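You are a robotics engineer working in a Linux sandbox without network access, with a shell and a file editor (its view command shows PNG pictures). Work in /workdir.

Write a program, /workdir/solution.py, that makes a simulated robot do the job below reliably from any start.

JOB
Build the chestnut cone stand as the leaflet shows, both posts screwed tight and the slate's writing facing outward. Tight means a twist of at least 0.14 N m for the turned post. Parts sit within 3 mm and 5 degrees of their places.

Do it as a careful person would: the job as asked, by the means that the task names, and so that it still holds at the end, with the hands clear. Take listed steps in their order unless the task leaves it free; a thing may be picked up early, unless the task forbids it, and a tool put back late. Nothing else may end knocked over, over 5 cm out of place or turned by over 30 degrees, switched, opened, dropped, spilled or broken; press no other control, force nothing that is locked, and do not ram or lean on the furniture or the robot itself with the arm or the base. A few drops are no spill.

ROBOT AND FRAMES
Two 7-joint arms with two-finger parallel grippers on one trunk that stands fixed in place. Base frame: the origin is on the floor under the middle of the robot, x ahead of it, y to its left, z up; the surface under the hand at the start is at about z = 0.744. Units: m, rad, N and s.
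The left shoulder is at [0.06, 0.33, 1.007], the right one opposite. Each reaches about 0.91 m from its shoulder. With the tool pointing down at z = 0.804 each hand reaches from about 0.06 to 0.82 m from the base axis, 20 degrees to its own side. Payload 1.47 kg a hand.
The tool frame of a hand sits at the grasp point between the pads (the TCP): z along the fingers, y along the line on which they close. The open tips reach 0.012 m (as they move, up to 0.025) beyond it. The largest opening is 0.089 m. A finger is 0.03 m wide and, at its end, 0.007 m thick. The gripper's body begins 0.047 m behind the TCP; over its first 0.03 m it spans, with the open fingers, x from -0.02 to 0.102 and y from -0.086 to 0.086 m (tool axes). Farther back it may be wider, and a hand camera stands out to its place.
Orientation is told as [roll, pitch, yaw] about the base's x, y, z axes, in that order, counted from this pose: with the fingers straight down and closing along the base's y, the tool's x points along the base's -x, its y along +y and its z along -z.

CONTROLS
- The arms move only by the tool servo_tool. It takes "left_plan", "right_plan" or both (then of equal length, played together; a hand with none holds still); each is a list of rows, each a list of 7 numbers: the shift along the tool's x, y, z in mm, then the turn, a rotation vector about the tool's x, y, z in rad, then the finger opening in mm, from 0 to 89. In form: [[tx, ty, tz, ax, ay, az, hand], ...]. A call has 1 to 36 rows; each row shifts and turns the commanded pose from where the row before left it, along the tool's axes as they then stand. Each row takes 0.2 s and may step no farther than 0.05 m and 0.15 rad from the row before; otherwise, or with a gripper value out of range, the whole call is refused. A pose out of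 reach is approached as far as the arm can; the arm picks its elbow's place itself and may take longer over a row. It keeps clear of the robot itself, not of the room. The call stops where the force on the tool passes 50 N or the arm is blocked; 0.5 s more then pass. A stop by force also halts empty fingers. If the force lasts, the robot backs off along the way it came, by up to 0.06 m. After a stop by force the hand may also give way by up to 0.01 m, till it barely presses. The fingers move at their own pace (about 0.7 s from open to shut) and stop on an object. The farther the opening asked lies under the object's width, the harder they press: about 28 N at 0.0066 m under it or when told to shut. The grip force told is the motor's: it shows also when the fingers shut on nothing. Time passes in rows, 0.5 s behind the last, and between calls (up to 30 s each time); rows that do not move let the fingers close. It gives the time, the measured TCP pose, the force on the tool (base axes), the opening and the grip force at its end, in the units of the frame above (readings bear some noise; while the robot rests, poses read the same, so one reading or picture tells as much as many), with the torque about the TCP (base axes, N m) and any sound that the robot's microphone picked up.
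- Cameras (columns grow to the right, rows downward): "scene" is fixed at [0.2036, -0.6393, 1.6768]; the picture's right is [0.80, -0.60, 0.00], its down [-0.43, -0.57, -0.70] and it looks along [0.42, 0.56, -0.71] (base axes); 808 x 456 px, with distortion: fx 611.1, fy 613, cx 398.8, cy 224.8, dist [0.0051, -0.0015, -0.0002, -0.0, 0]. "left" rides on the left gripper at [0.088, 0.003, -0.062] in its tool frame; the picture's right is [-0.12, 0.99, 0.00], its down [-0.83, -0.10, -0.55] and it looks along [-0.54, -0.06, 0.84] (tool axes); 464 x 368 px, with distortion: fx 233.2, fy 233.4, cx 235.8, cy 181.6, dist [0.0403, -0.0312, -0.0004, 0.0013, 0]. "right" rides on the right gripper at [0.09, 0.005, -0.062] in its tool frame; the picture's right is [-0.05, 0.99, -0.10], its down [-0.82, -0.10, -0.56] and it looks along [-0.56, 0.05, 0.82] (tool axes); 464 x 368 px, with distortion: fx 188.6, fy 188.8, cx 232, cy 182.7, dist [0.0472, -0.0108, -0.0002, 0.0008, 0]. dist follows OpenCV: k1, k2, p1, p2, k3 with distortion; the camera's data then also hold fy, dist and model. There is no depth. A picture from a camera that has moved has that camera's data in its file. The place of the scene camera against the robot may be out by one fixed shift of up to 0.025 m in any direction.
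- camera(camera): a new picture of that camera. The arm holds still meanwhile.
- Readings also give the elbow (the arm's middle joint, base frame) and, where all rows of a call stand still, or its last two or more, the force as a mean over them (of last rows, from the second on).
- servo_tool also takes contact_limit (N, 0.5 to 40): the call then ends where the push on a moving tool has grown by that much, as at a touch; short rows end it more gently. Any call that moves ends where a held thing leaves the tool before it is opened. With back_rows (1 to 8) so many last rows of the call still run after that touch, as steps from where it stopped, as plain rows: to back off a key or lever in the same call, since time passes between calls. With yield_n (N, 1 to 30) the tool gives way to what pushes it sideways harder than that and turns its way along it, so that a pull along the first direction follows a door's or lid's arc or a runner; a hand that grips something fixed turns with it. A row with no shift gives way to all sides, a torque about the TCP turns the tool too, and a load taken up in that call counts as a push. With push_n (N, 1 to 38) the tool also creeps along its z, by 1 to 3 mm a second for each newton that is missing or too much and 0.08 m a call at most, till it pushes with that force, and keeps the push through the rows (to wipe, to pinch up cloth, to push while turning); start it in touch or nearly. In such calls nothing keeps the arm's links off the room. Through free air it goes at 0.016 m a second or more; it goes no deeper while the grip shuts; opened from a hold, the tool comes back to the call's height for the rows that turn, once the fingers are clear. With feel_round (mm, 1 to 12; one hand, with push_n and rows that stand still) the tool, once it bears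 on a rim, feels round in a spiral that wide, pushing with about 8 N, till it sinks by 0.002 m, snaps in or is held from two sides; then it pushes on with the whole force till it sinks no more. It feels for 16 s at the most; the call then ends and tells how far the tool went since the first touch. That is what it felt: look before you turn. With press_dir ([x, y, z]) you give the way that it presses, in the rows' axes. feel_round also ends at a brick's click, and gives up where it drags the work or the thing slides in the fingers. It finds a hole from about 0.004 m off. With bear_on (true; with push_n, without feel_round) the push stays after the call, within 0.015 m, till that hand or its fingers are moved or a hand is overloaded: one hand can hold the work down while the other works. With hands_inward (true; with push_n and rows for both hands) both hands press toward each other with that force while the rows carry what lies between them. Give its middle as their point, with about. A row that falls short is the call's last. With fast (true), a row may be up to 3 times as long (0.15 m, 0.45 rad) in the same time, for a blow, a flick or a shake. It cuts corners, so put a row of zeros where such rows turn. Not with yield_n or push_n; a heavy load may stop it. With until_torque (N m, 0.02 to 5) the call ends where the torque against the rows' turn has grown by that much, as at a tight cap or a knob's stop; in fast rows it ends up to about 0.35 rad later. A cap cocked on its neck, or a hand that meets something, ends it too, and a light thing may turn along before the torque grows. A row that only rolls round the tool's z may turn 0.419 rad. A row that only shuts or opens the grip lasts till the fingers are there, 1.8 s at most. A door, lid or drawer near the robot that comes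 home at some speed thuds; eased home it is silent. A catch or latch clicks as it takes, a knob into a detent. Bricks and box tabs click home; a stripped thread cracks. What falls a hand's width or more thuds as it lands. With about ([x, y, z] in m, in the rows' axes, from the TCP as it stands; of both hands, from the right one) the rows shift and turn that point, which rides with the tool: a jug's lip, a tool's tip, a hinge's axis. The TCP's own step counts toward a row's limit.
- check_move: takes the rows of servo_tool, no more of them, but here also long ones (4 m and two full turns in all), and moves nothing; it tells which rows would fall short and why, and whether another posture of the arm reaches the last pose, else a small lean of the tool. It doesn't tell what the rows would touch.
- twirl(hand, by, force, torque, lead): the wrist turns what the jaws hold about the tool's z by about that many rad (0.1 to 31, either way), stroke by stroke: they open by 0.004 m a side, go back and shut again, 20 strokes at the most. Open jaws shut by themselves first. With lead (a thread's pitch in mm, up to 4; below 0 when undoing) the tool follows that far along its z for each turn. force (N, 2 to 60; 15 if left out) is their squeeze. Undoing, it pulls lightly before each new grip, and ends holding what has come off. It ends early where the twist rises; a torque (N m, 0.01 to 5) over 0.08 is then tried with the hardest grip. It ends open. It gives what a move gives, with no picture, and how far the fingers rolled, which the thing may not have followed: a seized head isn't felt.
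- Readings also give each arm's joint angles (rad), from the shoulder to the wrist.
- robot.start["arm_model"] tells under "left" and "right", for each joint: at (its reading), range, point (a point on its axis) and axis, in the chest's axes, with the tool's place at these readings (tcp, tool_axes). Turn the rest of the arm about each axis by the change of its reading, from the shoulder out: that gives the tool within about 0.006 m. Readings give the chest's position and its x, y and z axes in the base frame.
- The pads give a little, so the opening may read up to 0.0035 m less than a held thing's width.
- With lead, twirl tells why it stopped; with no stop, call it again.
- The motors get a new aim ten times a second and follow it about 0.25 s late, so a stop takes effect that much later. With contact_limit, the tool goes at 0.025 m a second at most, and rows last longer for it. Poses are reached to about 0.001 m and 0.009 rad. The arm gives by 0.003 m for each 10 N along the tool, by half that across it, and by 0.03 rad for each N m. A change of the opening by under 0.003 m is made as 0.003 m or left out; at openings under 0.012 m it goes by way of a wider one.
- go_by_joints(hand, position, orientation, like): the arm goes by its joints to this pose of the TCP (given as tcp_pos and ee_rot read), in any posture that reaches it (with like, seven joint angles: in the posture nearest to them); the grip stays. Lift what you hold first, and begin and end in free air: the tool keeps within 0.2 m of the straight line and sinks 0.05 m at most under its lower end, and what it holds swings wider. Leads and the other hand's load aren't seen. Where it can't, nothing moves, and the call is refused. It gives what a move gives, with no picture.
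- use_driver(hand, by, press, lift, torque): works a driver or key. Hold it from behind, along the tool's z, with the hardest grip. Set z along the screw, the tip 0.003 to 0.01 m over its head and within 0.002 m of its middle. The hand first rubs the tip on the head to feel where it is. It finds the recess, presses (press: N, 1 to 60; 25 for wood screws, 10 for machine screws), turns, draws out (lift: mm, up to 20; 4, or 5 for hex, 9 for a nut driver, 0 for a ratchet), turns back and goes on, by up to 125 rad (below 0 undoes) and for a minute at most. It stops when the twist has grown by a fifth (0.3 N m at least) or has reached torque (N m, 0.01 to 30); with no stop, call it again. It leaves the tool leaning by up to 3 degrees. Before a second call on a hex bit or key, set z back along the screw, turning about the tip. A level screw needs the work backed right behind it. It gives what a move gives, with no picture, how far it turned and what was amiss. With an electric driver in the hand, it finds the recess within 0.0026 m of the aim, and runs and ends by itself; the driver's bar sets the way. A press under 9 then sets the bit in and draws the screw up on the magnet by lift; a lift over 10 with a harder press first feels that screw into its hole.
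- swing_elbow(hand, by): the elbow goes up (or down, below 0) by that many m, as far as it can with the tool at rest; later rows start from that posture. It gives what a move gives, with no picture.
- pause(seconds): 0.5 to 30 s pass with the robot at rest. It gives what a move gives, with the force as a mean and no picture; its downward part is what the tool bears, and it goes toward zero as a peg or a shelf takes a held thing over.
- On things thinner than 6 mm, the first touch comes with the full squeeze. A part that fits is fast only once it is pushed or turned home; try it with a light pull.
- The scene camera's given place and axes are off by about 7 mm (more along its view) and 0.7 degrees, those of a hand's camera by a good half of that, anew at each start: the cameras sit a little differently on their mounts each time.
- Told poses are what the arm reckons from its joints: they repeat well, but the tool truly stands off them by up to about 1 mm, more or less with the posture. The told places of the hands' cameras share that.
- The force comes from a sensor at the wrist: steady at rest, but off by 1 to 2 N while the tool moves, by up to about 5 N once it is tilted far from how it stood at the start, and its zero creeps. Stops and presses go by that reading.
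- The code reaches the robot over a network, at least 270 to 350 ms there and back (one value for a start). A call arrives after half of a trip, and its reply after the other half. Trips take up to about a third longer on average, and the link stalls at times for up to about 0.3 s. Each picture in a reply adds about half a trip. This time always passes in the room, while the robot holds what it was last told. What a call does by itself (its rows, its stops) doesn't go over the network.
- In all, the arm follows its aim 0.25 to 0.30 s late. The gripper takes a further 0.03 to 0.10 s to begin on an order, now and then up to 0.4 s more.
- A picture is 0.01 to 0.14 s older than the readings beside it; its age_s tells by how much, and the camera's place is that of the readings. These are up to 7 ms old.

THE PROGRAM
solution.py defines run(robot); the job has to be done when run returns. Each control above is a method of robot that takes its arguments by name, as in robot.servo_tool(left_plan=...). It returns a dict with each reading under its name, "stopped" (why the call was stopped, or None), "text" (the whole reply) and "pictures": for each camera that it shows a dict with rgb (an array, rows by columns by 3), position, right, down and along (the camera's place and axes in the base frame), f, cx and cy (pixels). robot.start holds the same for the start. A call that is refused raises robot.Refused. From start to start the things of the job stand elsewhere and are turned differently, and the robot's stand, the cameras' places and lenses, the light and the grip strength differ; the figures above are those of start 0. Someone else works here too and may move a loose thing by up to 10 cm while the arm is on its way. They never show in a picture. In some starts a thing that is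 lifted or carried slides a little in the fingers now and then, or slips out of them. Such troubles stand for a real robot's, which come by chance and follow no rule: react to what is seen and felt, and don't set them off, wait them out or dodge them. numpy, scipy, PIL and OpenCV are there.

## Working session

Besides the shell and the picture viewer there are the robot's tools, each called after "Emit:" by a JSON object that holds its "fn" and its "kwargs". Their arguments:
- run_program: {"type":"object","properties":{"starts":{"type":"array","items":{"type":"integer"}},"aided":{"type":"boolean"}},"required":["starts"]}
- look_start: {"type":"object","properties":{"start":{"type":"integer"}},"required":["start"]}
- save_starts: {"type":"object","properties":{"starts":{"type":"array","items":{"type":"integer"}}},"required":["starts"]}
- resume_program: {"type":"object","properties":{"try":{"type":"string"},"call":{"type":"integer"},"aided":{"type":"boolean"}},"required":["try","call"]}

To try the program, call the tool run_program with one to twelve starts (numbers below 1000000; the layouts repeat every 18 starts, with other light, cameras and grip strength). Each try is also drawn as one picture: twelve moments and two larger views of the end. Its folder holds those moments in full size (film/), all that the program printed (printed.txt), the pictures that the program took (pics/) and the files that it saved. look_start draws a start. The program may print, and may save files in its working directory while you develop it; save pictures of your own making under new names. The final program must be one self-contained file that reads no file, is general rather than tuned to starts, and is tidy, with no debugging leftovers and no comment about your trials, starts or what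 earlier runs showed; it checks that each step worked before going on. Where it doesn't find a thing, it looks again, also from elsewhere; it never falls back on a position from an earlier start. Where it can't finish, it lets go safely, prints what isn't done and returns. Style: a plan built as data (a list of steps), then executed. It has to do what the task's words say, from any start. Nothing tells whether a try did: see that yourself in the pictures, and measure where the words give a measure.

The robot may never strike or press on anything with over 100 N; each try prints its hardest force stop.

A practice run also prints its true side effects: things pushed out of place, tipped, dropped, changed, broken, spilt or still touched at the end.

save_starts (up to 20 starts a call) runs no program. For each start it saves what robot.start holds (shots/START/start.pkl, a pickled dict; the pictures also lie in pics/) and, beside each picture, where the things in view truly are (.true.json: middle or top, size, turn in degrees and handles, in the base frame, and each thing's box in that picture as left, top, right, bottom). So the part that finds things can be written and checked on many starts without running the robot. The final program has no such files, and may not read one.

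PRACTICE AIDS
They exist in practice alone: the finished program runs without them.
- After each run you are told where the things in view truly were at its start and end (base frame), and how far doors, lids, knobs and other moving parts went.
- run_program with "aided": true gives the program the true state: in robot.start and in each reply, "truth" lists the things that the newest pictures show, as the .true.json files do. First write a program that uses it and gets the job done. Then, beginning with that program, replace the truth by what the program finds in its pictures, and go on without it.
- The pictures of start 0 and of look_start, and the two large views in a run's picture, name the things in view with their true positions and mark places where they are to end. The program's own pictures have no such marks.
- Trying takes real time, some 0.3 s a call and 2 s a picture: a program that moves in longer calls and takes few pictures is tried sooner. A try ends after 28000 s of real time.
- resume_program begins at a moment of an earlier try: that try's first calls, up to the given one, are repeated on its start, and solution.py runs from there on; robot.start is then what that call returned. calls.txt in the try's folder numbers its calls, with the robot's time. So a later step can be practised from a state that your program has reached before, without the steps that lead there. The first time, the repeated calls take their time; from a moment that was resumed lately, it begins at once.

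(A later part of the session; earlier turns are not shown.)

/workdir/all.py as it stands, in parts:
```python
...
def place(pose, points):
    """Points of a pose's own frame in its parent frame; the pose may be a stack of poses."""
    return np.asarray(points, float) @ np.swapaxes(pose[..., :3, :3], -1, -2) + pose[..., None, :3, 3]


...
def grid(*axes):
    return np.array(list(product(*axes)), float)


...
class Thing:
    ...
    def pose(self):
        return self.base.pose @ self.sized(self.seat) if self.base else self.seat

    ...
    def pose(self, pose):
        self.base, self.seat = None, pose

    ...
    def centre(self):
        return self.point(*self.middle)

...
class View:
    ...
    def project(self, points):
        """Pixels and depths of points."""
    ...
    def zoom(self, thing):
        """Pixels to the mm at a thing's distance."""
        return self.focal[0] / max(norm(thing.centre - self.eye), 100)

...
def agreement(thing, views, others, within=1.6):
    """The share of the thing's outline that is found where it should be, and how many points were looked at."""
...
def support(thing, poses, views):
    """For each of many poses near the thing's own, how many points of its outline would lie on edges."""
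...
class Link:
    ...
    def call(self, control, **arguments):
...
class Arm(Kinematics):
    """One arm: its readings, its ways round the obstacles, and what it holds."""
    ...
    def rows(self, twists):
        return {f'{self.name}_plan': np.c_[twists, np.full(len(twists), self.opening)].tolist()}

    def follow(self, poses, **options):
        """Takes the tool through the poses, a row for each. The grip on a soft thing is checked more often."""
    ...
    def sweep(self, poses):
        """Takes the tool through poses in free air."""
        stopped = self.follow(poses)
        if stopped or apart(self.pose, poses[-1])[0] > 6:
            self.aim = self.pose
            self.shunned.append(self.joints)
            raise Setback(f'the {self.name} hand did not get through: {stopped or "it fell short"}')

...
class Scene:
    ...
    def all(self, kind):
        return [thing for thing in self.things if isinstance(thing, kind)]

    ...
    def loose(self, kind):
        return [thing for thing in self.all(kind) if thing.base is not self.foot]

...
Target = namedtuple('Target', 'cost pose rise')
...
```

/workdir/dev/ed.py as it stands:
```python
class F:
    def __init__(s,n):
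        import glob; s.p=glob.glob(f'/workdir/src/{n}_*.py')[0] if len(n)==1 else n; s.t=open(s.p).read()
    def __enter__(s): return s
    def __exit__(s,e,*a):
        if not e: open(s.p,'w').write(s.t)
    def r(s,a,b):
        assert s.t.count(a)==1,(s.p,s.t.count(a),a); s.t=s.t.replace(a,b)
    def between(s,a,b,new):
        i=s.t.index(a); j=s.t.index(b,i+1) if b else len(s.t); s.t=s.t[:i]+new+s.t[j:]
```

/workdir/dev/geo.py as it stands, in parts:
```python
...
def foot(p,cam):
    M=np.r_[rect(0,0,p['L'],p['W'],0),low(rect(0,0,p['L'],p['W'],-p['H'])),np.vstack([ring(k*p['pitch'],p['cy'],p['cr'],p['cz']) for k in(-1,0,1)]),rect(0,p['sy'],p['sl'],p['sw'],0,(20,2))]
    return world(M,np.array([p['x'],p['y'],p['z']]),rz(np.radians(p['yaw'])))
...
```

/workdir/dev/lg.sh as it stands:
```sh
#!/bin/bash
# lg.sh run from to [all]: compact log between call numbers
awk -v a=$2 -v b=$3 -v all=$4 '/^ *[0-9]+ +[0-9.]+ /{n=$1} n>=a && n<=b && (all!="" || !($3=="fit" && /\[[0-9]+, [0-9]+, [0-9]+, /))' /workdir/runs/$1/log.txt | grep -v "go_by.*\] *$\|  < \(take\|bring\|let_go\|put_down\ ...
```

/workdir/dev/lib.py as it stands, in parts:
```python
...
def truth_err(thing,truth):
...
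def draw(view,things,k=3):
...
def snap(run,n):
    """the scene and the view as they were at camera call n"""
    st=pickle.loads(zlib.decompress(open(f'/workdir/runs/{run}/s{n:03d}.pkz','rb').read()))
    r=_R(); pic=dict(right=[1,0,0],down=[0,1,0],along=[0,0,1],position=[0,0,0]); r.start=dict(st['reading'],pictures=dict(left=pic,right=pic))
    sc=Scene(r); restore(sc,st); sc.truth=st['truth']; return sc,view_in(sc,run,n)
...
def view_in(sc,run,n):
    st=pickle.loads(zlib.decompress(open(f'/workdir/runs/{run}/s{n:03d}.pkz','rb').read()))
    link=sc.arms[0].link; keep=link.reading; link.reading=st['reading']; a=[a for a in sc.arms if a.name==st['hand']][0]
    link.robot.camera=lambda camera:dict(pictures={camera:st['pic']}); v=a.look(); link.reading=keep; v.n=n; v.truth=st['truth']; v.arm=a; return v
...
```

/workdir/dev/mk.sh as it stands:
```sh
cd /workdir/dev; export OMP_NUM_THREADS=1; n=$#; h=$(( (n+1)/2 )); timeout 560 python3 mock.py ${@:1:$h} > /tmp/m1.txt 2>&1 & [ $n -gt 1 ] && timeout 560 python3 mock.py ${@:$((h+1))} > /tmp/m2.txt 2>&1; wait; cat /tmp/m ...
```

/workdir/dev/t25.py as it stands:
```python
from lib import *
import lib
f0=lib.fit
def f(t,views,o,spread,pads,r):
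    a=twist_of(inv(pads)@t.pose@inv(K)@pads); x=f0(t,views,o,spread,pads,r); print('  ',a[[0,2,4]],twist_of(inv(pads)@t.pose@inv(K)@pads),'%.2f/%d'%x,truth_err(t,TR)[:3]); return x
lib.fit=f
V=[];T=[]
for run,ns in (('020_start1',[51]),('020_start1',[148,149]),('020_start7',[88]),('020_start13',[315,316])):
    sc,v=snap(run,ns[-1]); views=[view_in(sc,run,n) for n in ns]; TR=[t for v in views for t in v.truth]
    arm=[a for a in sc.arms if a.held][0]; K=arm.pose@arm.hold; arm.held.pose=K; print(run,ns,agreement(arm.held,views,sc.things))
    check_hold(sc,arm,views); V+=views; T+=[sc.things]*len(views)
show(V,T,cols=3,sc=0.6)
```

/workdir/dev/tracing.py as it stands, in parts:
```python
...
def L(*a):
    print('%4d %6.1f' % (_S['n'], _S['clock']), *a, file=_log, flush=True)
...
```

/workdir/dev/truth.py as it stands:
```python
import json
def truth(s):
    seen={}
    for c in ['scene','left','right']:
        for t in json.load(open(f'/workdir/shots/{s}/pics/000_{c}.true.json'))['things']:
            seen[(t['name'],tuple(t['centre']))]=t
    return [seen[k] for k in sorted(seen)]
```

View /tmp/m.jpg

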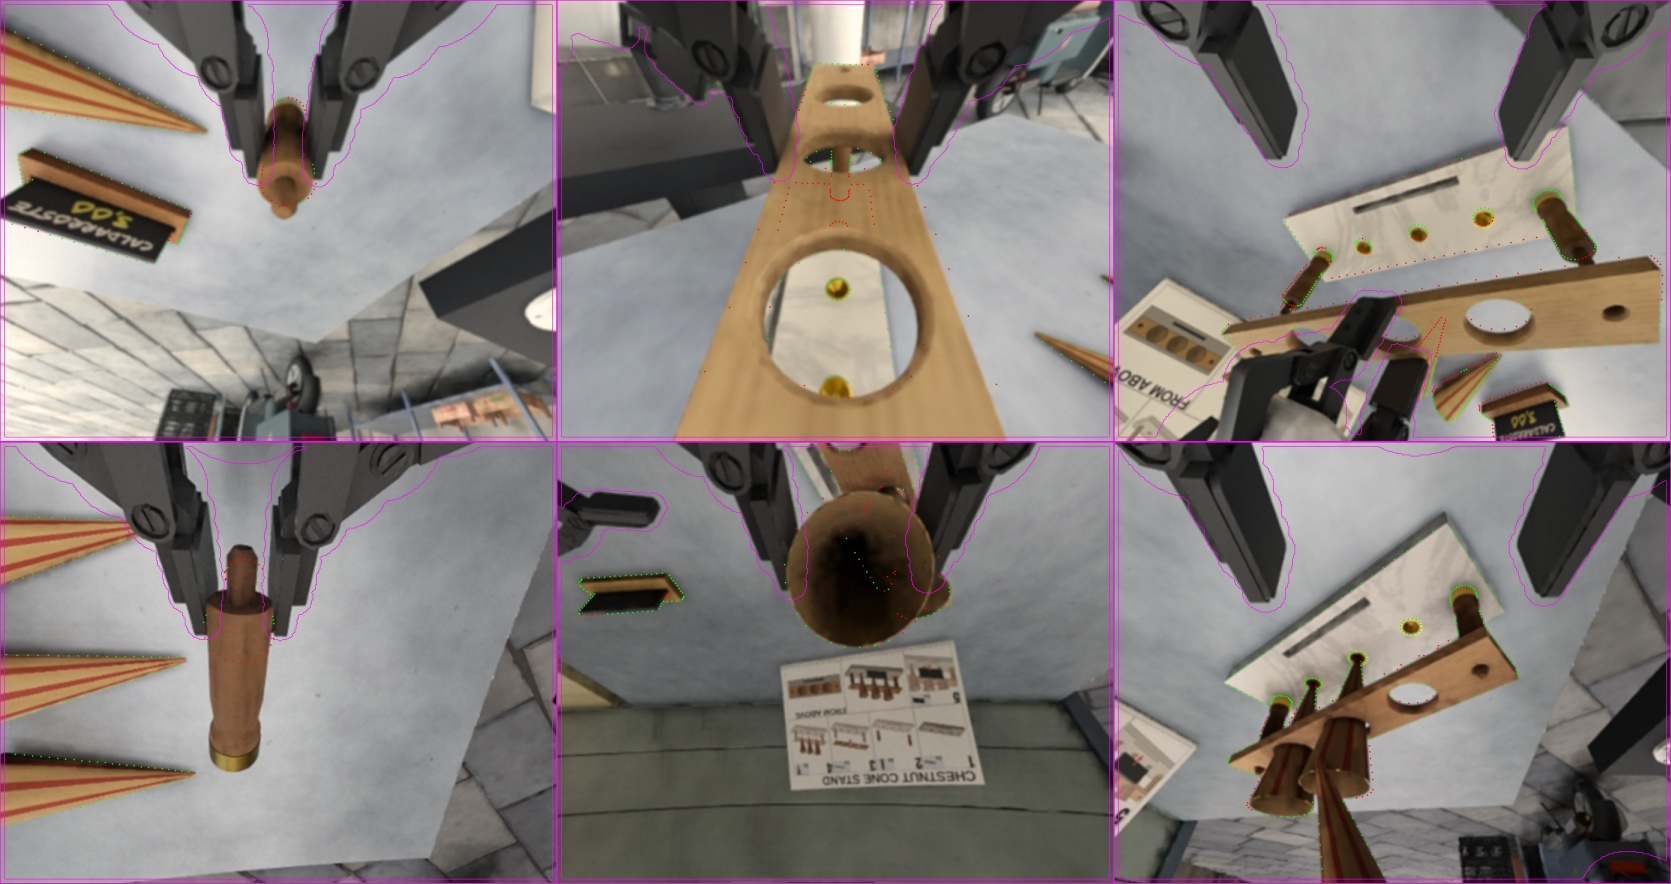

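```bash
cd /workdir/dev && cat > e32.py <<'E'
from ed import F
with F('f') as f:
    f.r("slips = grid(range(-20, 21, 4),","slips = grid(range(-28, 29, 4),")
    f.r("support(thing, poses, views) - doubt)","support(thing, poses, views) - doubt * (0.2 if swing else 1))")
with F('mock.py') as f:
    f.r("lib.check_hold=lambda *a,**k:None","lib.check_hold=lambda *a,**k:True")
E
PYTHONPATH=. python3 e32.py; OMP_NUM_THREADS=1 python3 t25.py | tail -8; bash mk.sh 0 1 2 3 4 5 6 7 8 9 10 11 12 13 14 15 16 17 | sed -e 's/ h[0-9]* / /g' -e 's/ [LR]:\(po\|co\)([^)]*)//g' -e 's/ >t[0-9]* c[0-9]*//g' | cut -c1-230
```

```text
020_start1 [148, 149] (np.float64(0.5570469798657718), 147)
   [ 0.  0. -0.] [ 0.06  0.74 -0.88  0.   -0.   -0.  ] 0.49/145 [-1.64  0.06 -0.35]
020_start7 [88] (np.float64(0.3157894736842105), 36)
   [ 0. -4. -0.] [-0.02  0.01 -2.49 -0.    0.   -0.  ] 0.33/37 [ -1.36 -25.75 -17.08]
   [-16.    -8.     0.81] [-17.96  -0.03  -8.91   0.     0.88  -0.  ] 0.50/60 [-1.29 -5.99 -3.78]
020_start13 [315, 316] (np.float64(0.0), 55)
   [ 0. -6.  0.] [-0.26  0.02 -5.58 -0.   -0.   -0.  ] 0.02/49 [-38.94  -5.87 -14.79]
   [-16.    -0.     0.43] [-14.29   0.06   0.87  -0.     0.45  -0.  ] 0.79/37 [-0.97 -1.17  0.47]
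0 cpu 41 clock 740 pull 0 [5s] slidel129,27° L:ra(t35 g42) R:ra(t0 g0) [8s] [10s] R:sl(t11 g-42) {299/60/-106} >lean20 c9 c6 [10s]
1 cpu 23 clock 699 pull 0 {NOWATCH} L:ra(t15 g-4) L:sl(t0 g36) {230/60/-92} >lean20 c7 c4 [8s]
2 cpu 28 clock 715 pull 50 [4s]-6 [4s] slider152,18° R:ra(t35 g-42) R:ra(t0 g0) [5s] R:sl(t0 g42) {299/31/69} >lean20 c9 c6 [7s]
3 cpu 21 clock 701 pull 0 slider60,0° R:ra(t12 g-37) R:ra(t0 g0) L:sl(t0 g37) {300/17/107} >lean18 c3 c4 [7s]
4 cpu 35 clock 774 pull 65 [11s] slider79,0° R:ra(t11 g-38) R:ra(t0 g0) [5s] [5s] L:sl(t0 g38) {230/45/107} >lean20 c7 c6
5 cpu 44 clock 795 pull 25 [4s] slidel129,18° L:ra(t27 g38) L:ra(t0 g0) [7s] L:sl(t0 g38) {NOWATCH} >lean20 c7 c6 [25s]
6 cpu 28 clock 695 pull 0 {NOWATCH} [6s] [5s] R:ra(t7 g-1) [7s] R:sl(t12 g0) {300/45/68} >lean20 c7 c1 [5s]
7 cpu 35 clock 716 pull 0 slidel74,9° L:ra(t35 g39) L:ra(t23 g-26) [8s] R:sl(t17 g-39) {300/31/107} >lean20 c7 c6 [13s]
8 cpu 20 clock 670 pull 0 R:ra(t15 g-4) [7s] L:sl(t0 g-39) {230/45/110} >lean21 c7 c6 [4s]
9 cpu 28 clock 748 pull 0 slider129,27° R:ra(t27 g40) R:ra(t0 g0) [10s] L:sl(t0 g-40) {300/17/101} >lean20 c8 c6 [5s]
10 cpu 20 clock 738 pull 60 {NOWATCH} slider143,9° R:ra(t43 g43) R:ra(t0 g21) R:sl(t16 g43) {300/31/129} >lean20 c9 c5 [4s]
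11 cpu 26 clock 752 pull 10 [5s] slider50,9° R:ra(t20 g41) R:ra(t31 g71) [6s] [4s] L:sl(t0 g-41) {230/60/-87} >lean20 c9 c6
12 cpu 19 clock 715 pull 0 slider67,9° R:ra(t19 g41) R:ra(t0 g-63) R:sl(t0 g42) {229/60/-88} >lean21 c8 c6 [6s]
13 cpu 40 clock 758 pull 25 [7s] [7s] slidel87,36° L:ra(t27 g-37) R:ra(t31 g-48) [8s] [5s] R:sl(t12 g-37) {230/45/112} >lean20 c6 c5 [6s]
14 cpu 24 clock 718 pull 65 slider89,0° R:ra(t35 g42) R:ra(t23 g48) [6s] R:sl(t0 g42) {300/31/109} >lean21 c9 c6 [5s]
15 cpu 29 clock 699 pull 30 {NOWATCH} [10s] slidel168,36° L:ra(t43 g39) L:ra(t0 g0) R:sl(t18 g38) {299/45/68} >lean21 c7 c5 [6s]
16 cpu 36 clock 734 pull 0 slider154,0° R:ra(t35 g41) R:ra(t7 g1) [16s] L:sl(t0 g41) {300/31/117} >lean20 c8 c6 [6s]
17 cpu 49 clock 739 pull 15 slider107,0° R:ra(t19 g38) R:ra(t0 g0) [11s] [6s] R:sl(t18 g-38) {NOWATCH} >lean21 c7 c5 [20s]
```

```bash
cd /workdir/dev && cat build.py x1.py | head -50; sed -n '1,2p;438,440p' ../runs/020_start13/calls.txt | cut -c1-100; cat > e33.py <<'E'
from ed import F
with F('g') as f:
    f.r("for lean in range(6, 22, 3)]","for lean in range(6, 25, 3)]")
    f.r("Target(lean / 15, pose","Target(lean / 15 + (lean > 21), pose")
E
PYTHONPATH=. python3 e33.py; cat > x2.py <<'E'
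_r0 = _restore
def _restore(sc, st):
    _r0(sc, st); s = sc.all(Slate)[0]; s.pose = s.pose
E
cd ..; python3 dev/build.py dev resume=runs/020_start13/state438.pkl extra=dev/x2.py
```

```text
"""build.py [final | dev [stop=K] [resume=runs/X/stateK.pkl] [extra=file]]"""
import sys,glob,pickle,base64,zlib
src=''.join(open(f).read() for f in sorted(glob.glob('/workdir/src/*.py')))
if sys.argv[1]!='final':
    src+=open('/workdir/dev/tracing.py').read()
    o=dict(a.split('=') for a in sys.argv[2:])
    if 'stop' in o: src+='_STOP = %s\n'%o['stop']
    if 'resume' in o:
        b=open(o['resume'],'rb').read(); print('resume at call',pickle.loads(b)['n'])
        src+='_RESUME = pickle.loads(zlib.decompress(base64.b64decode(%r)))\n'%base64.b64encode(zlib.compress(b))
    if 'extra' in o: src+=open(o['extra']).read()
compile(src,'solution.py','exec'); open('/workdir/solution.py','w').write(src); print(src.count('\n'),'lines')

def _run(robot):
    sc = Scene(robot); clear_hands(sc); a = sc.arms[0]; w = 60.0
    a.grip(w)
    def T(c, h): return sc.foot.pose @ shift(-20, -57.5 * sc.foot.scale - c - 7 - w / 2, 24 * sc.foot.scale + tip_length(w) + h) @ DOWN
    a.go(a.posture(T(0, 60), a.joints)[1])
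    for c in (-4, -1, 1, 3, 5, 7, 9, 12):
        a.move(T(c, 6)); a.touch(T(c, -26), force=2, step=1.0)
        print(c, (inv(T(c, 0)) @ a.pose)[:3, 3].round(1), a.read('wrist_force'), a.width)
        a.move(T(c, 6))
    a.move(T(c, 60))
1 2.5 s go_by_joints
2 5.2 s go_by_joints
438 1223.2 s camera
439 1225.2 s go_by_joints
440 1226.8 s go_by_joints
resume at call 438
2275 lines
```

Emit:
{"fn": "resume_program", "kwargs": {"try": "020_start13", "call": 438, "aided": true}}

```text
start 13: the program ran to its end; ended at 1347 s after 60 calls; force stops 0; side effects: none; picture: runs/021_start13/film.png
truly, at the start (base frame, m): marble foot middle [0.643, 0.058, 0.759], turned 37.0 degrees; holed rail middle [0.847, 0.164, 0.75], turned 91.0 degrees; paper cone middle [0.702, 0.271, 0.758], turned 103.0 degrees; paper cone middle [0.697, 0.35, 0.758], turned 96.0 degrees; paper cone middle [0.687, 0.445, 0.758], turned 102.0 degrees; price slate middle [0.831, -0.299, 0.778], turned 101.0 degrees; turned post middle [0.653, -0.228, 0.756], turned -162.0 degrees; turned post middle [0.759, -0.306, 0.756], turned 91.0 degrees
truly, at the end (base frame, m): marble foot middle [0.63, 0.068, 0.759], turned 36.0 degrees; holed rail middle [0.622, 0.079, 0.852], turned 36.0 degrees; paper cone middle [0.623, 0.079, 0.835], turned 58.0 degrees; paper cone middle [0.561, 0.034, 0.835], turned 171.0 degrees; paper cone middle [0.683, 0.122, 0.835], turned -9.0 degrees; price slate middle [0.651, 0.037, 0.786], turned 36.0 degrees; turned post middle [0.512, 0.0, 0.816], turned -22.0 degrees; turned post middle [0.731, 0.158, 0.816], turned 10.0 degrees
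The stand is built.
```

```bash
cd /workdir && bash dev/lg.sh 021_start13 438 500 | cut -c1-140
```

```text
 438 STEP 8 stand the slate in the slot, its writing outward
 438 > check_seated
 448 fit slate@[650.9 40.4 789.6] rpy[-0.1 3.4 36.2] [443, 448] share 0.77/46 moved [-1.2 -0.8 2.5] 3.5° err [-0.09 -0.63 -1.36]
 448 SEATED slate False err [-0.09 -0.63 -1.36]
 448 ! SETBACK in check_seated the slate does not sit in its place
 448 > writing_on
 453 fit slate@[650.8 40.1 789.6] rpy[-0.1 3.4 36.2] [453] share 0.67/7 moved [-0.1 -0.3 0. ] 0.0° err [-0.16 -0.88 -1.36]
 453 < writing_on 0
 453 > writing_on
 458 fit slate@[650.9 40.9 789.6] rpy[-0.1 3.4 36.1] [458] share 0.76/39 moved [-0. 0.5 0. ] 0.1° err [-0.13 -0.12 -1.36]
 458 < writing_on 1
 459 r 1 -> [640.9 -58.9 906.6] w70.3 g0.1 F[-0.2 1.3 -1. ] 
 461 fit slate@[649.9 39.9 789.6] rpy[-0.1 3.4 36.3] [461] share 0.83/27 moved [-0.9 -1. 0. ] 0.2° err [-1.06 -1.08 -1.36]
 462 r 1 -> [649.9 -15.4 866.2] w70.3 g0.1 F[0. 0.9 -0.2] 
 463 r 14c5 -> [633.7 1.3 814.8] w70.3 g0.1 F[-0.5 1.1 -0.5] 
 463 short of [-0.6 0.6 0.8]
 464 r 1 -> [634. 2.1 816.4] w6.8 g28.2 F[-3.6 0.3 2.4] 
 465 r 8 -> [651.1 -17.4 868.9] w6.5 g27.8 F[-0.3 1.4 -1.9] 
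 466 r 15 -> [640.1 -4.8 854.8] w6.5 g27.7 F[-0.1 1.4 -2.1] 
 469 fit slate@[665.2 24.3 828.7] rpy[18. 0.5 37.1] [468, 469] share 0.75/42 moved [0.5 0. 1. ] 0.4° err [-0.82 -1.65 -0.34]
 469 < check_hold hold [36.99 -0.01 55.53 3.14 0. 0.01] err [-0.82 -1.65 -0.34]
 469 fit foot@[629.1 66.6 767.6] rpy[0. 0. 35.8] [468, 469] share 0.60/111 moved [-0.7 -4.4 0. ] 1.1° err [-0.93 -1.44 1.11]
 470 r 3 -> [638.2 -8.9 853.8] w6.5 g27.6 F[0.1 1.4 -2.1] 
 471 r 11c3.0 -> [630.9 1.5 814.8] w6.5 g27.7 F[0.8 1.5 -1.9] @11 TOUCH
 471 short of [1.3 -0.4 2.9]
 471 > right_slate
 472 r 1 -> [630.8 2. 815.1] w13.3 g0.5 F[-0.9 2.3 -0.5] 
 473 r 16 -> [623.6 9.5 839.3] w12.9 g0.0 F[-0.2 1.2 -0.9] 
 474 r 12 -> [631.7 -1.8 892.8] w12.9 g0.1 F[-0.3 1.3 -1.4] 
 474 < right_slate 
 474 > check_seated
 485 r 1 -> [641. -62.3 904. ] w88.5 g0.1 F[-0.3 1.5 -1. ] 
 486 fit slate@[651.5 36.3 786. ] rpy[-0.2 0. 35.7] [480, 486] share 0.79/45 moved [0.1 -0. -1.1] 0.2° err [0.53 -0.65 0.01]
 486 SEATED slate True err [0.38 -0.61 1.12]
 486 > writing_on
 488 < writing_on 1
 488 STEP 9 look the stand over
 496 STEP 10 take the hands clear
 498 END cpu 10
```

```bash
cd /workdir && cat > dev/x3.py <<'E'

# practice only: open the fingers once during a carry, to exercise the recovery
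_DROP = {'slate': [0.0, 0.35, 0.65, 1.0]}
_lowroad = Arm.low_road
def _tlow(self, poses, onward):
    poses, onward = _lowroad(self, poses, onward)
    if self.held.name in _DROP:
        fs = _DROP.pop(self.held.name); f = fs[int(self.scene.foot.scale * 1e6) % len(fs)]
        print('INJECT', self.held.name, f); L('INJECT', self.held.name, f)
        self.sweep(poses[:max(1, int(f * len(poses)))])
        o = self.opening; self.opening = min(89, self.width + 12); self.link.call('servo_tool', **self.rows(np.zeros((3, 6)))); self.opening = o
        self.follow(self.aim[None])
        return poses[max(1, int(f * len(poses))) - 1:], onward
    return poses, onward
Arm.low_road = _tlow
E
python3 dev/build.py dev extra=dev/x3.py
```

```text
2286 lines
```

Emit:
{"fn": "run_program", "kwargs": {"starts": [2,4,9,11,14,15,16,17], "aided": true}}

```text
start 2: the program ran to its end; ended at 1123 s after 379 calls; force stops 0; side effects: none; picture: runs/022_start2/film.png
truly, at the start (base frame, m): marble foot middle [0.594, 0.085, 0.75], turned -10.0 degrees; holed rail middle [0.88, -0.106, 0.739], turned 78.0 degrees; paper cone middle [0.724, 0.271, 0.749], turned 83.0 degrees; paper cone middle [0.71, 0.371, 0.749], turned 73.0 degrees; paper cone middle [0.686, 0.433, 0.749], turned 87.0 degrees; price slate middle [0.747, -0.347, 0.771], turned 114.0 degrees; turned post middle [0.502, -0.284, 0.746], turned -5.0 degrees; turned post middle [0.717, -0.093, 0.746], turned -44.0 degrees
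truly, at the end (base frame, m): marble foot middle [0.553, 0.093, 0.75], turned -10.0 degrees; holed rail middle [0.555, 0.108, 0.855], turned 171.0 degrees; paper cone middle [0.639, 0.094, 0.835], turned -10.0 degrees; paper cone middle [0.471, 0.122, 0.835], turned -10.0 degrees; paper cone middle [0.556, 0.108, 0.835], turned 5.0 degrees; price slate middle [0.546, 0.052, 0.78], turned -10.0 degrees; turned post middle [0.406, 0.133, 0.813], turned 64.0 degrees; turned post middle [0.705, 0.083, 0.813], turned 95.0 degrees
INJECT slate 0.65
stand the slate in the slot, its writing outward: the slate slipped out of the fingers
The stand is built.

start 4: the program ran to its end; ended at 1061 s after 403 calls; force stops 0; side effects: none; picture: runs/022_start4/film.png
truly, at the start (base frame, m): marble foot middle [0.594, 0.032, 0.747], turned 163.0 degrees; holed rail middle [0.824, -0.154, 0.737], turned 71.0 degrees; paper cone middle [0.686, -0.468, 0.746], turned -17.0 degrees; paper cone middle [0.715, 0.228, 0.746], turned 87.0 degrees; paper cone middle [0.715, 0.293, 0.746], turned 93.0 degrees; price slate middle [0.716, 0.142, 0.766], turned 166.0 degrees; turned post middle [0.615, -0.178, 0.743], turned 131.0 degrees; turned post middle [0.702, -0.118, 0.743], turned 9.0 degrees; slate holder middle [0.716, 0.142, 0.739], turned -14.0 degrees
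truly, at the end (base frame, m): marble foot middle [0.537, 0.05, 0.747], turned 163.0 degrees; holed rail middle [0.533, 0.036, 0.842], turned 163.0 degrees; paper cone middle [0.607, 0.013, 0.824], turned -152.0 degrees; paper cone middle [0.46, 0.058, 0.824], turned -17.0 degrees; paper cone middle [0.533, 0.035, 0.824], turned -17.0 degrees; price slate middle [0.602, 0.136, 0.744], turned 159.0 degrees; turned post middle [0.402, 0.077, 0.804], turned 133.0 degrees; turned post middle [0.664, -0.004, 0.804], turned 109.0 degrees
INJECT slate 0.65
stand the slate in the slot, its writing outward: the slate slipped out of the fingers
stand the slate in the slot, its writing outward: no slate can be gripped
stand the slate in the slot, its writing outward: no slate can be gripped
stand the slate in the slot, its writing outward: no slate can be gripped
stand the slate in the slot, its writing outward: no slate can be gripped
stand the slate in the slot, its writing outward: no slate can be gripped
Not done: stand the slate in the slot, its writing outward; look the stand over

start 9: the program ran to its end; ended at 1132 s after 404 calls; force stops 0; side effects: none; picture: runs/022_start9/film.png
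truly, at the start (base frame, m): marble foot middle [0.534, -0.006, 0.763], turned 168.0 degrees; holed rail middle [0.834, -0.059, 0.752], turned -73.0 degrees; paper cone middle [0.663, 0.242, 0.762], turned 81.0 degrees; paper cone middle [0.81, -0.351, 0.762], turned 155.0 degrees; paper cone middle [0.682, 0.402, 0.762], turned 99.0 degrees; price slate middle [0.688, 0.328, 0.783], turned -7.0 degrees; turned post middle [0.691, -0.392, 0.759], turned -166.0 degrees; turned post middle [0.657, -0.259, 0.759], turned -73.0 degrees; slate holder middle [0.688, 0.328, 0.754], turned 173.0 degrees
truly, at the end (base frame, m): marble foot middle [0.534, -0.005, 0.763], turned 168.0 degrees; holed rail middle [0.531, -0.02, 0.865], turned 168.0 degrees; paper cone middle [0.612, -0.036, 0.845], turned -27.0 degrees; paper cone middle [0.451, -0.002, 0.845], turned -175.0 degrees; paper cone middle [0.532, -0.021, 0.845], turned -12.0 degrees; price slate middle [0.542, 0.034, 0.792], turned 168.0 degrees; turned post middle [0.675, -0.05, 0.824], turned 13.0 degrees; turned post middle [0.386, 0.01, 0.824], turned -110.0 degrees
set in the second cone: the cone slipped out of the fingers
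INJECT slate 0.65
stand the slate in the slot, its writing outward: the slate slipped out of the fingers
The stand is built.

start 11: the program ran to its end; ended at 1159 s after 449 calls; force stops 0; side effects: none; picture: runs/022_start11/film.png
truly, at the start (base frame, m): marble foot middle [0.704, -0.045, 0.75], turned -93.0 degrees; holed rail middle [0.818, -0.08, 0.74], turned -95.0 degrees; paper cone middle [0.705, 0.219, 0.75], turned 78.0 degrees; paper cone middle [0.711, 0.307, 0.75], turned 87.0 degrees; paper cone middle [0.713, -0.395, 0.75], turned -172.0 degrees; price slate middle [0.734, 0.379, 0.771], turned 3.0 degrees; turned post middle [0.523, -0.128, 0.747], turned 133.0 degrees; turned post middle [0.608, 0.046, 0.747], turned 79.0 degrees
truly, at the end (base frame, m): marble foot middle [0.699, -0.017, 0.75], turned -94.0 degrees; holed rail middle [0.714, -0.017, 0.855], turned -94.0 degrees; paper cone middle [0.707, -0.101, 0.835], turned 133.0 degrees; paper cone middle [0.719, 0.065, 0.835], turned 27.0 degrees; paper cone middle [0.715, -0.017, 0.835], turned 71.0 degrees; price slate middle [0.6, -0.006, 0.737], turned -99.0 degrees; turned post middle [0.704, -0.168, 0.814], turned -111.0 degrees; turned post middle [0.724, 0.133, 0.814], turned 8.0 degrees
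screw in the first post: the post is not where it was
INJECT slate 1.0
stand the slate in the slot, its writing outward: the slate slipped out of the fingers
stand the slate in the slot, its writing outward: no slate can be gripped
stand the slate in the slot, its writing outward: no slate can be gripped
stand the slate in the slot, its writing outward: no slate can be gripped
stand the slate in the slot, its writing outward: no slate can be gripped
stand the slate in the slot, its writing outward: no slate can be gripped
Not done: stand the slate in the slot, its writing outward; look the stand over

start 14: the program ran to its end; ended at 989 s after 355 calls; force stops 0; side effects: none; picture: runs/022_start14/film.png
truly, at the start (base frame, m): marble foot middle [0.585, -0.015, 0.758], turned -20.0 degrees; holed rail middle [0.864, -0.049, 0.748], turned -93.0 degrees; paper cone middle [0.67, 0.229, 0.757], turned 89.0 degrees; paper cone middle [0.657, 0.321, 0.757], turned 84.0 degrees; paper cone middle [0.636, 0.43, 0.757], turned 110.0 degrees; price slate middle [0.772, -0.327, 0.78], turned 97.0 degrees; turned post middle [0.659, -0.278, 0.755], turned 107.0 degrees; turned post middle [0.521, -0.319, 0.755], turned 66.0 degrees
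truly, at the end (base frame, m): marble foot middle [0.534, 0.002, 0.758], turned -21.0 degrees; holed rail middle [0.539, 0.017, 0.865], turned -21.0 degrees; paper cone middle [0.46, 0.046, 0.844], turned -21.0 degrees; paper cone middle [0.539, 0.018, 0.844], turned -21.0 degrees; paper cone middle [0.619, -0.014, 0.844], turned -21.0 degrees; price slate middle [0.707, -0.227, 0.753], turned 86.0 degrees; turned post middle [0.395, 0.071, 0.823], turned -85.0 degrees; turned post middle [0.683, -0.038, 0.823], turned -116.0 degrees
INJECT slate 0.35
stand the slate in the slot, its writing outward: the slate slipped out of the fingers
stand the slate in the slot, its writing outward: no slate can be gripped
stand the slate in the slot, its writing outward: no slate can be gripped
stand the slate in the slot, its writing outward: no slate can be gripped
stand the slate in the slot, its writing outward: no slate can be gripped
stand the slate in the slot, its writing outward: no slate can be gripped
Not done: stand the slate in the slot, its writing outward; look the stand over

start 15: the program ran to its end; ended at 951 s after 351 calls; force stops 0; side effects: none; picture: runs/022_start15/film.png
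truly, at the start (base frame, m): marble foot middle [0.613, -0.022, 0.755], turned -39.0 degrees; holed rail middle [0.833, -0.051, 0.745], turned 98.0 degrees; paper cone middle [0.695, 0.202, 0.754], turned 90.0 degrees; paper cone middle [0.717, 0.272, 0.754], turned 103.0 degrees; paper cone middle [0.707, 0.385, 0.754], turned 79.0 degrees; price slate middle [0.848, -0.361, 0.774], turned 93.0 degrees; turned post middle [0.656, -0.287, 0.751], turned 165.0 degrees; turned post middle [0.475, -0.296, 0.751], turned 51.0 degrees
truly, at the end (base frame, m): marble foot middle [0.598, -0.042, 0.755], turned -39.0 degrees; holed rail middle [0.607, -0.031, 0.852], turned 141.0 degrees; paper cone middle [0.667, -0.08, 0.834], turned -9.0 degrees; paper cone middle [0.547, 0.019, 0.834], turned -39.0 degrees; paper cone middle [0.608, -0.032, 0.834], turned -24.0 degrees; price slate middle [0.544, -0.112, 0.743], turned -38.0 degrees; turned post middle [0.717, -0.119, 0.814], turned 132.0 degrees; turned post middle [0.497, 0.058, 0.814], turned -133.0 degrees
INJECT slate 1.0
stand the slate in the slot, its writing outward: the slate slipped out of the fingers
stand the slate in the slot, its writing outward: no slate can be gripped
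stand the slate in the slot, its writing outward: no slate can be gripped
stand the slate in the slot, its writing outward: no slate can be gripped
stand the slate in the slot, its writing outward: no slate can be gripped
stand the slate in the slot, its writing outward: no slate can be gripped
Not done: stand the slate in the slot, its writing outward; look the stand over

start 16: the program ran to its end; ended at 1272 s after 481 calls; force stops 0; side effects: none; picture: runs/022_start16/film.png
truly, at the start (base frame, m): marble foot middle [0.561, -0.006, 0.764], turned 153.0 degrees; holed rail middle [0.867, -0.076, 0.754], turned -103.0 degrees; paper cone middle [0.712, 0.183, 0.764], turned 107.0 degrees; paper cone middle [0.9, -0.354, 0.764], turned 180.0 degrees; paper cone middle [0.674, 0.4, 0.764], turned 112.0 degrees; price slate middle [0.691, 0.29, 0.785], turned 7.0 degrees; turned post middle [0.682, -0.26, 0.761], turned 90.0 degrees; turned post middle [0.594, -0.266, 0.761], turned -160.0 degrees; slate holder middle [0.691, 0.29, 0.756], turned -173.0 degrees
truly, at the end (base frame, m): marble foot middle [0.561, -0.006, 0.764], turned 153.0 degrees; holed rail middle [0.555, -0.019, 0.868], turned -27.0 degrees; paper cone middle [0.555, -0.02, 0.848], turned -27.0 degrees; paper cone middle [0.481, 0.017, 0.848], turned 135.0 degrees; paper cone middle [0.629, -0.057, 0.848], turned -12.0 degrees; price slate middle [0.594, 0.083, 0.752], turned 153.0 degrees; turned post middle [0.421, 0.049, 0.827], turned -15.0 degrees; turned post middle [0.687, -0.088, 0.827], turned -29.0 degrees
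screw in the second post: the post slipped out of the fingers
screw in the second post: the post slipped out of the fingers
lay the rail on the posts: the rail slipped out of the fingers
set in the first cone: the cone slipped out of the fingers
INJECT slate 1.0
stand the slate in the slot, its writing outward: the slate slipped out of the fingers
stand the slate in the slot, its writing outward: no slate can be gripped
stand the slate in the slot, its writing outward: no slate can be gripped
stand the slate in the slot, its writing outward: no slate can be gripped
stand the slate in the slot, its writing outward: no slate can be gripped
stand the slate in the slot, its writing outward: no slate can be gripped
Not done: stand the slate in the slot, its writing outward; look the stand over

start 17: the program ran to its end; ended at 1566 s after 639 calls; force stops 0; side effects: none; picture: runs/022_start17/film.png
truly, at the start (base frame, m): marble foot middle [0.582, -0.099, 0.761], turned -128.0 degrees; holed rail middle [0.847, -0.148, 0.751], turned -110.0 degrees; paper cone middle [0.707, 0.152, 0.76], turned 99.0 degrees; paper cone middle [0.706, 0.223, 0.76], turned 102.0 degrees; paper cone middle [0.725, 0.337, 0.76], turned 89.0 degrees; price slate middle [0.865, -0.399, 0.78], turned 64.0 degrees; turned post middle [0.715, -0.384, 0.757], turned 100.0 degrees; turned post middle [0.489, -0.353, 0.757], turned 132.0 degrees
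truly, at the end (base frame, m): marble foot middle [0.55, -0.074, 0.761], turned -127.0 degrees; holed rail middle [0.561, -0.083, 0.858], turned 53.0 degrees; paper cone middle [0.561, -0.082, 0.839], turned 112.0 degrees; paper cone middle [0.513, -0.145, 0.839], turned -44.0 degrees; paper cone middle [0.608, -0.02, 0.839], turned 14.0 degrees; price slate middle [0.517, -0.045, 0.773], turned -128.0 degrees; turned post middle [0.476, -0.195, 0.82], turned 73.0 degrees; turned post middle [0.647, 0.029, 0.82], turned -36.0 degrees
screw in the first post: the post slipped out of the fingers
screw in the second post: the fingers did not close on the post
set in the first cone: the cone slipped out of the fingers
set in the third cone: the cone slipped out of the fingers
INJECT slate 0.65
stand the slate in the slot, its writing outward: the slate slipped out of the fingers
stand the slate in the slot, its writing outward: the slate does not sit in its place
stand the slate in the slot, its writing outward: the foot is not where it was
stand the slate in the slot, its writing outward: no slate can be gripped
stand the slate in the slot, its writing outward: no slate can be gripped
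stand the slate in the slot, its writing outward: no slate can be gripped
Not done: stand the slate in the slot, its writing outward; look the stand over
```

```bash
cd /workdir/dev && cat > last.py <<'E'
"""last.py kind run... : the view that shows the thing best among the last 8, cropped"""
from lib import *
ims=[]
for run in sys.argv[2:]:
    ns=sorted(int(f[-7:-4]) for f in glob.glob(f'/workdir/runs/{run}/s[0-9]*.pkz')); sc,v=snap(run,ns[-1]); views=[view_in(sc,run,n) for n in ns[-6:]]
    t=sc.loose(globals()[sys.argv[1]])[0]; tr=[x for v in views for x in v.truth or []]
    v=max(views,key=lambda v:agreement(t,[v],sc.things)[1]*v.zoom(t)); l=inv(sc.foot.pose)@t.pose
    print(run,t.centre,'in foot',place(inv(sc.foot.pose),[t.centre])[0]/t.scale,'up',t.pose[2,:3],truth_err(t,tr))
    im=draw(v,sc.things,3); c=np.int32(v.project(t.centre[None])[0][0]*3); im=np.pad(im,((300,300),(300,300),(0,0)))[c[1]+100:c[1]+500,c[0]+70:c[0]+530]; ims.append(im[::-1,::-1])
while len(ims)%3: ims.append(0*ims[0])
cv2.imwrite('/tmp/m.jpg',np.vstack([np.hstack(ims[i:i+3]) for i in range(0,len(ims),3)]))
E
OMP_NUM_THREADS=1 python3 last.py Slate 022_start{4,11,14,15,16,17}; for s in 2 9 17; do grep -c hold_slate_up ../runs/022_start$s/log.txt; done; grep -l "slate slipped" ../runs/01*/printed.txt
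```

```text
022_start4 [603.05 135.93 742.56] in foot [ -38.82 -107.1    11.55] up [0.   0.93 0.36] [ 1.05 -0.07 -1.44  0.04]
022_start11 [600.19  -5.65 737.74] in foot [ -4.14 -94.59   3.5 ] up [0. 1. 0.] [ 0.19  0.35  0.74 -0.68]
022_start14 [ 707.   -227.76  752.39] in foot [ 229.36 -143.87    9.98] up [0.01 0.96 0.28] [ 0.   -0.76 -0.61  0.21]
022_start15 [ 544.4  -111.03  743.16] in foot [  1.13 -89.76   3.5 ] up [0. 1. 0.] [0.4  0.97 0.16 0.05]
022_start16 [593.87  82.61 752.21] in foot [ 11.27 -89.99   3.5 ] up [0. 1. 0.] [-0.13 -0.39  0.21 -0.47]
022_start17 [516.94 -45.28 772.93] in foot [ -3.3  -44.45  27.5 ] up [0. 1. 0.] [-0.06 -0.28 -0.07  0.02]
2
2
8
../runs/017_start3/printed.txt
```

View /tmp/m.jpg

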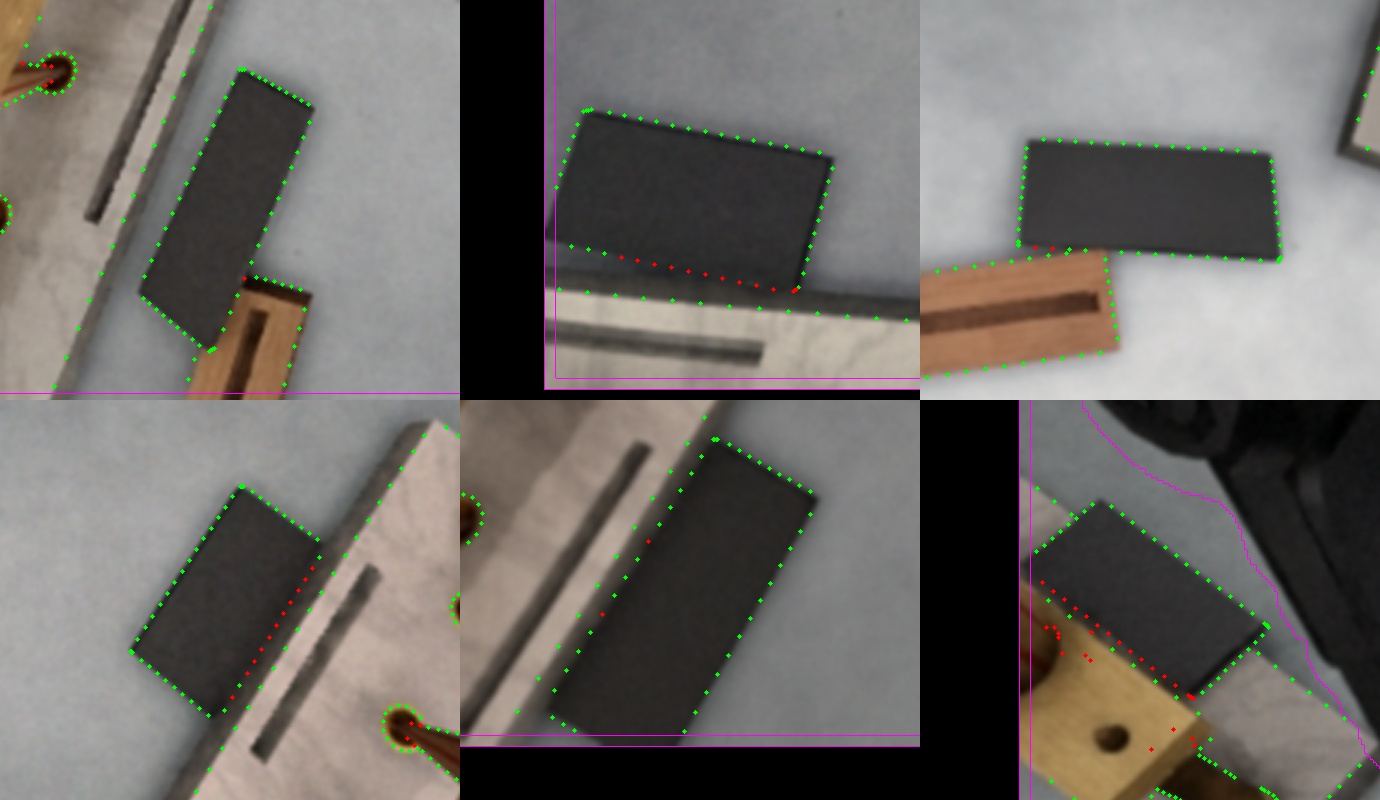

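```bash
cd /workdir && grep -n "INJECT\|STEP 8" runs/022_start17/log.txt | awk '{printf "%s ", $2}'; n=$(grep "STEP 8" runs/022_start17/log.txt | awk 'NR==2{print $1}'); m=$(grep "STEP 8" runs/022_start17/log.txt | awk 'NR==4{print $1}'); bash dev/lg.sh 022_start17 $((n+16)) $m | grep -v "^ *[a-z ]*@.*\* err\|g0.[0-9] F.* $" | cut -c1-140
```

```text
396 412 417 485 611 611 624  434 fit slate@[816.6 -194.4 749.7] rpy[90. 0. 177.6] [434] share 0.96/46 moved [0.1 0.2 0. ] 0.1° err [-0.38 0.56 1.67]
 436 short of [-0. 0.1 1.5]
 437 r 1 -> [772.9 -192.5 771.8] w58.4 g27.9 F[0.2 0.2 0.5] 
 438 r 8 -> [772.4 -192.9 830.7] w58.4 g28.0 F[-0.5 -0.2 -2.4] 
 439 r 36 -> [671.4 -80.8 977.3] w58.4 g27.9 F[-0.5 -0.2 -2.4] 
 440 r 36 -> [548. 55.1 948.9] w58.4 g28.3 F[-0.1 -0.4 -2.2] 
 441 r 30 -> [456.5 156.9 879.2] w58.4 g27.9 F[-0.3 -0.5 -2.5] 
 441 > writing_on
 443 fit slate@[500. 179.3 879.5] rpy[0. 0.4 -179.9] [443] share 0.92/50 moved [-0.3 0.3 0. ] 0.1° err [-0.04 -0.71 0.49]
 443 < writing_on 0
 443 > writing_on
 447 fit slate@[499.4 181.4 879.5] rpy[0. 0.4 -179.9] [447] share 0.94/33 moved [-0.6 2.1 0. ] 0.0° err [0.39 0.4 0.49]
 447 < writing_on 1
 447 < hold_slate_up 
 452 fit slate@[498.9 179.7 879.5] rpy[-0. -0.4 0.3] [452] share 0.89/44 moved [-0.5 -1.7 0. ] 0.2° err [-1.07 -0.31 -0.51]
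 454 short of [0.1 0.1 -0. ]
 455 l 1 -> [537.6 180. 907.8] w6.7 g27.5 F[-0.2 -0.3 1.7] 
 455 > let_go
 458 l 8 -> [537. 179.9 968.6] w6.7 g28.4 F[-0.4 -0.5 0.2] 
 462 l 36 -> [519.9 74.9 925.3] w6.7 g27.8 F[-0.3 -0.3 0.2] 
 463 l 36 -> [502.2 -32.5 879.2] w6.7 g27.7 F[-0.5 -0.3 0.2] 
 464 l 17 -> [494. -80.3 857.2] w6.7 g27.9 F[-0.3 -0.4 0.3] 
 469 fit slate@[527.4 -56.1 827.4] rpy[18. -0.2 -129. ] [468, 469] share 0.90/47 moved [0.2 0.6 0.3] 0.4° err [1.36 -0.06 -1.6 ]
 469 < check_hold hold [-39.26 0.07 60.75 -3.14 0. 0.01] err [1.36 -0.06 -1.6 ]
 470 l 2 -> [494.5 -82.2 856. ] w6.7 g28.3 F[-0.4 -0.4 0.3] 
 471 l 10c3.0 -> [504. -88.7 819.6] w6.7 g27.7 F[-0.4 0.6 0.8] @10 TOUCH
 471 short of [0.6 1.2 0.9]
 471 > right_slate
 472 l 1 -> [504.2 -90.7 820.9] w13.7 g1.3 F[0.7 -3. 3.3] 
 474 < right_slate 
 474 > check_seated
 485 fit slate@[538.7 -67.8 784.3] rpy[4. 0.8 -127.9] [481, 485] share 0.73/42 moved [-3.5 1.6 -5.6] 4.1° err [0.66 -1.8 -4.68]
 485 SEATED slate False err [0.66 -1.8 -4.68]
 485 ! SETBACK in check_seated the slate does not sit in its place
 485 STEP 8 stand the slate in the slot, its writing outward
 485 > free_hands
 489 > Scene.relearn
 524 < Scene.relearn scale 0.969 table 746.3
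 foot@[571.7 -93.6 769.5] rpy[0. 0. -128.9] err [-0.28 -0.6 0.78]
 slate@[538.7 -67.8 784.3] rpy[4. 0.8 -127.9] err [0.66 -1.8 -4.68]
 slate holder@[860.6 -397.2 754. ] rpy[0. 0. -115.5] 
 cone@[532.2 -163.3 860.3] rpy[0.9 1.7 -128.8] err [-0.23 0.98 1.96]
 524 > check_seated
 531 fit slate@[538.6 -67.5 785.3] rpy[4.2 0.8 -128.1] [527, 531] share 0.68/42 moved [-3.5 1.7 -4.6] 4.4° err [0.64 -1.48 -3.67]
 531 SEATED slate False err [0.64 -1.48 -3.67]
 531 ! SETBACK in check_seated the slate does not sit in its place
 531 > writing_on
 533 fit slate@[538.1 -66.5 785.3] rpy[4.2 0.8 -128.2] [533] share 0.71/36 moved [-0.6 1. 0. ] 0.2° err [0.07 -0.52 -3.67]
 533 < writing_on 1
 536 fit slate@[537.5 -62.8 785.3] rpy[4.2 0.8 -128.3] [536] share 0.62/32 moved [-0.6 3.7 0. ] 0.0° err [-0.49 3.16 -3.67]
 538 short of [0.3 0.1 0.3]
 539 r 1 -> [552.2 -24.4 817.5] w10.7 g27.7 F[5.4 -6.4 9.4] 
 540 r 8 -> [527.4 -7.5 864.4] w6.7 g27.8 F[0.2 -0.8 -4.5] 
 541 r 4 -> [546.9 -21.8 862.9] w6.7 g28.4 F[-0.7 0.2 -2.1] 
 547 fit slate@[529.5 -59.4 825.6] rpy[15.2 0.6 -128.7] [546, 547] share 0.58/64 moved [0.2 -0.6 -2.5] 0.8° err [-0.49 -0.4 0.56]
 547 < check_hold hold [-39.68 -0.14 68.11 0. -3.13 0. ] err [-0.49 -0.4 0.56]
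 547 fit foot@[578.4 -96.9 769.5] rpy[0. 0. -134.1] [546, 547] share 0.14/113 moved [6.1 -3.4 0. ] 5.2° err [28.41 -22.9 0.78]
 547 STEP 7 set in the third cone
 547 > free_hands
 547 > put_back
 552 r 4 -> [533. -9.1 878.7] w6.7 g27.5 F[0. 0.1 -2.4] 
 553 fit slate@[519.2 -49.6 842.6] rpy[21.9 0.9 -128. ] [553] share 0.90/19 moved [-0.4 -0.2 0.3] 0.1° err [-0.76 -0.58 0.61]
 553 < check_hold hold [-40.06 -0.26 67.76 0. -3.13 -0. ] err [-0.76 -0.58 0.61]
 554 r 2 -> [534.2 -10.2 874.8] w6.7 g27.8 F[-0.3 -0.1 -2. ] 
 555 r 18c3.0 -> [545.3 -18.6 839.6] w6.7 g28.2 F[-0.2 -0.1 -2.2] @12 TOUCH
 555 short of [-10.5 7. 30.2]
 556 r 3 -> [544.4 -17. 844.9] w6.7 g27.9 F[-0.2 -0.4 -2.2] 
 557 r 13c3.0 -> [546.2 -18. 839. ] w6.7 g27.6 F[-0.4 -0.2 -2.2] @4 TOUCH
 557 short of [-9.6 7.6 29.6]
 558 r 3 -> [544.2 -17.3 844.2] w6.7 g28.6 F[-0.5 -0.4 -2.4] 
 559 r 13c3.0 -> [545.5 -19. 838.6] w6.7 g27.7 F[-0.4 0.1 -2. ] @4 TOUCH
 559 short of [-10.3 6.6 29.2]
 559 > let_go
 561 < put_back 
 565 > Scene.relearn
 605 < Scene.relearn scale 0.969 table 746.3
 foot@[549.2 -74.1 769.5] rpy[0. 0. -127.4] err [-0.77 -0.12 0.78]
 slate holder@[860.6 -397.2 754. ] rpy[0. 0. -115.5] 
 slate@[516.9 -45.3 772.9] rpy[90. 0. -128.] err [-0.06 -0.28 -0.07]
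 cone@[511.8 -143.9 860.4] rpy[1.8 0.4 -127.4] err [-0.65 0.89 2.07]
 605 > check_seated
 611 fit cone@[511.6 -143.7 860.5] rpy[1.5 0.5 -127.4] [608, 611] share 0.75/90 moved [-2.2 0.6 0.8] 1.6° err [-0.86 1.14 2.12]
 611 SEATED cone True err [0.88 0.74 1.27]
 611 STEP 8 stand the slate in the slot, its writing outward
 611 > hold_slate_up
 611 < hold_slate_up 
 611 > fetch_nearer
 611 ! SETBACK in fetch_nearer no slate can be gripped
 611 STEP 8 stand the slate in the slot, its writing outward
 611 > free_hands
```

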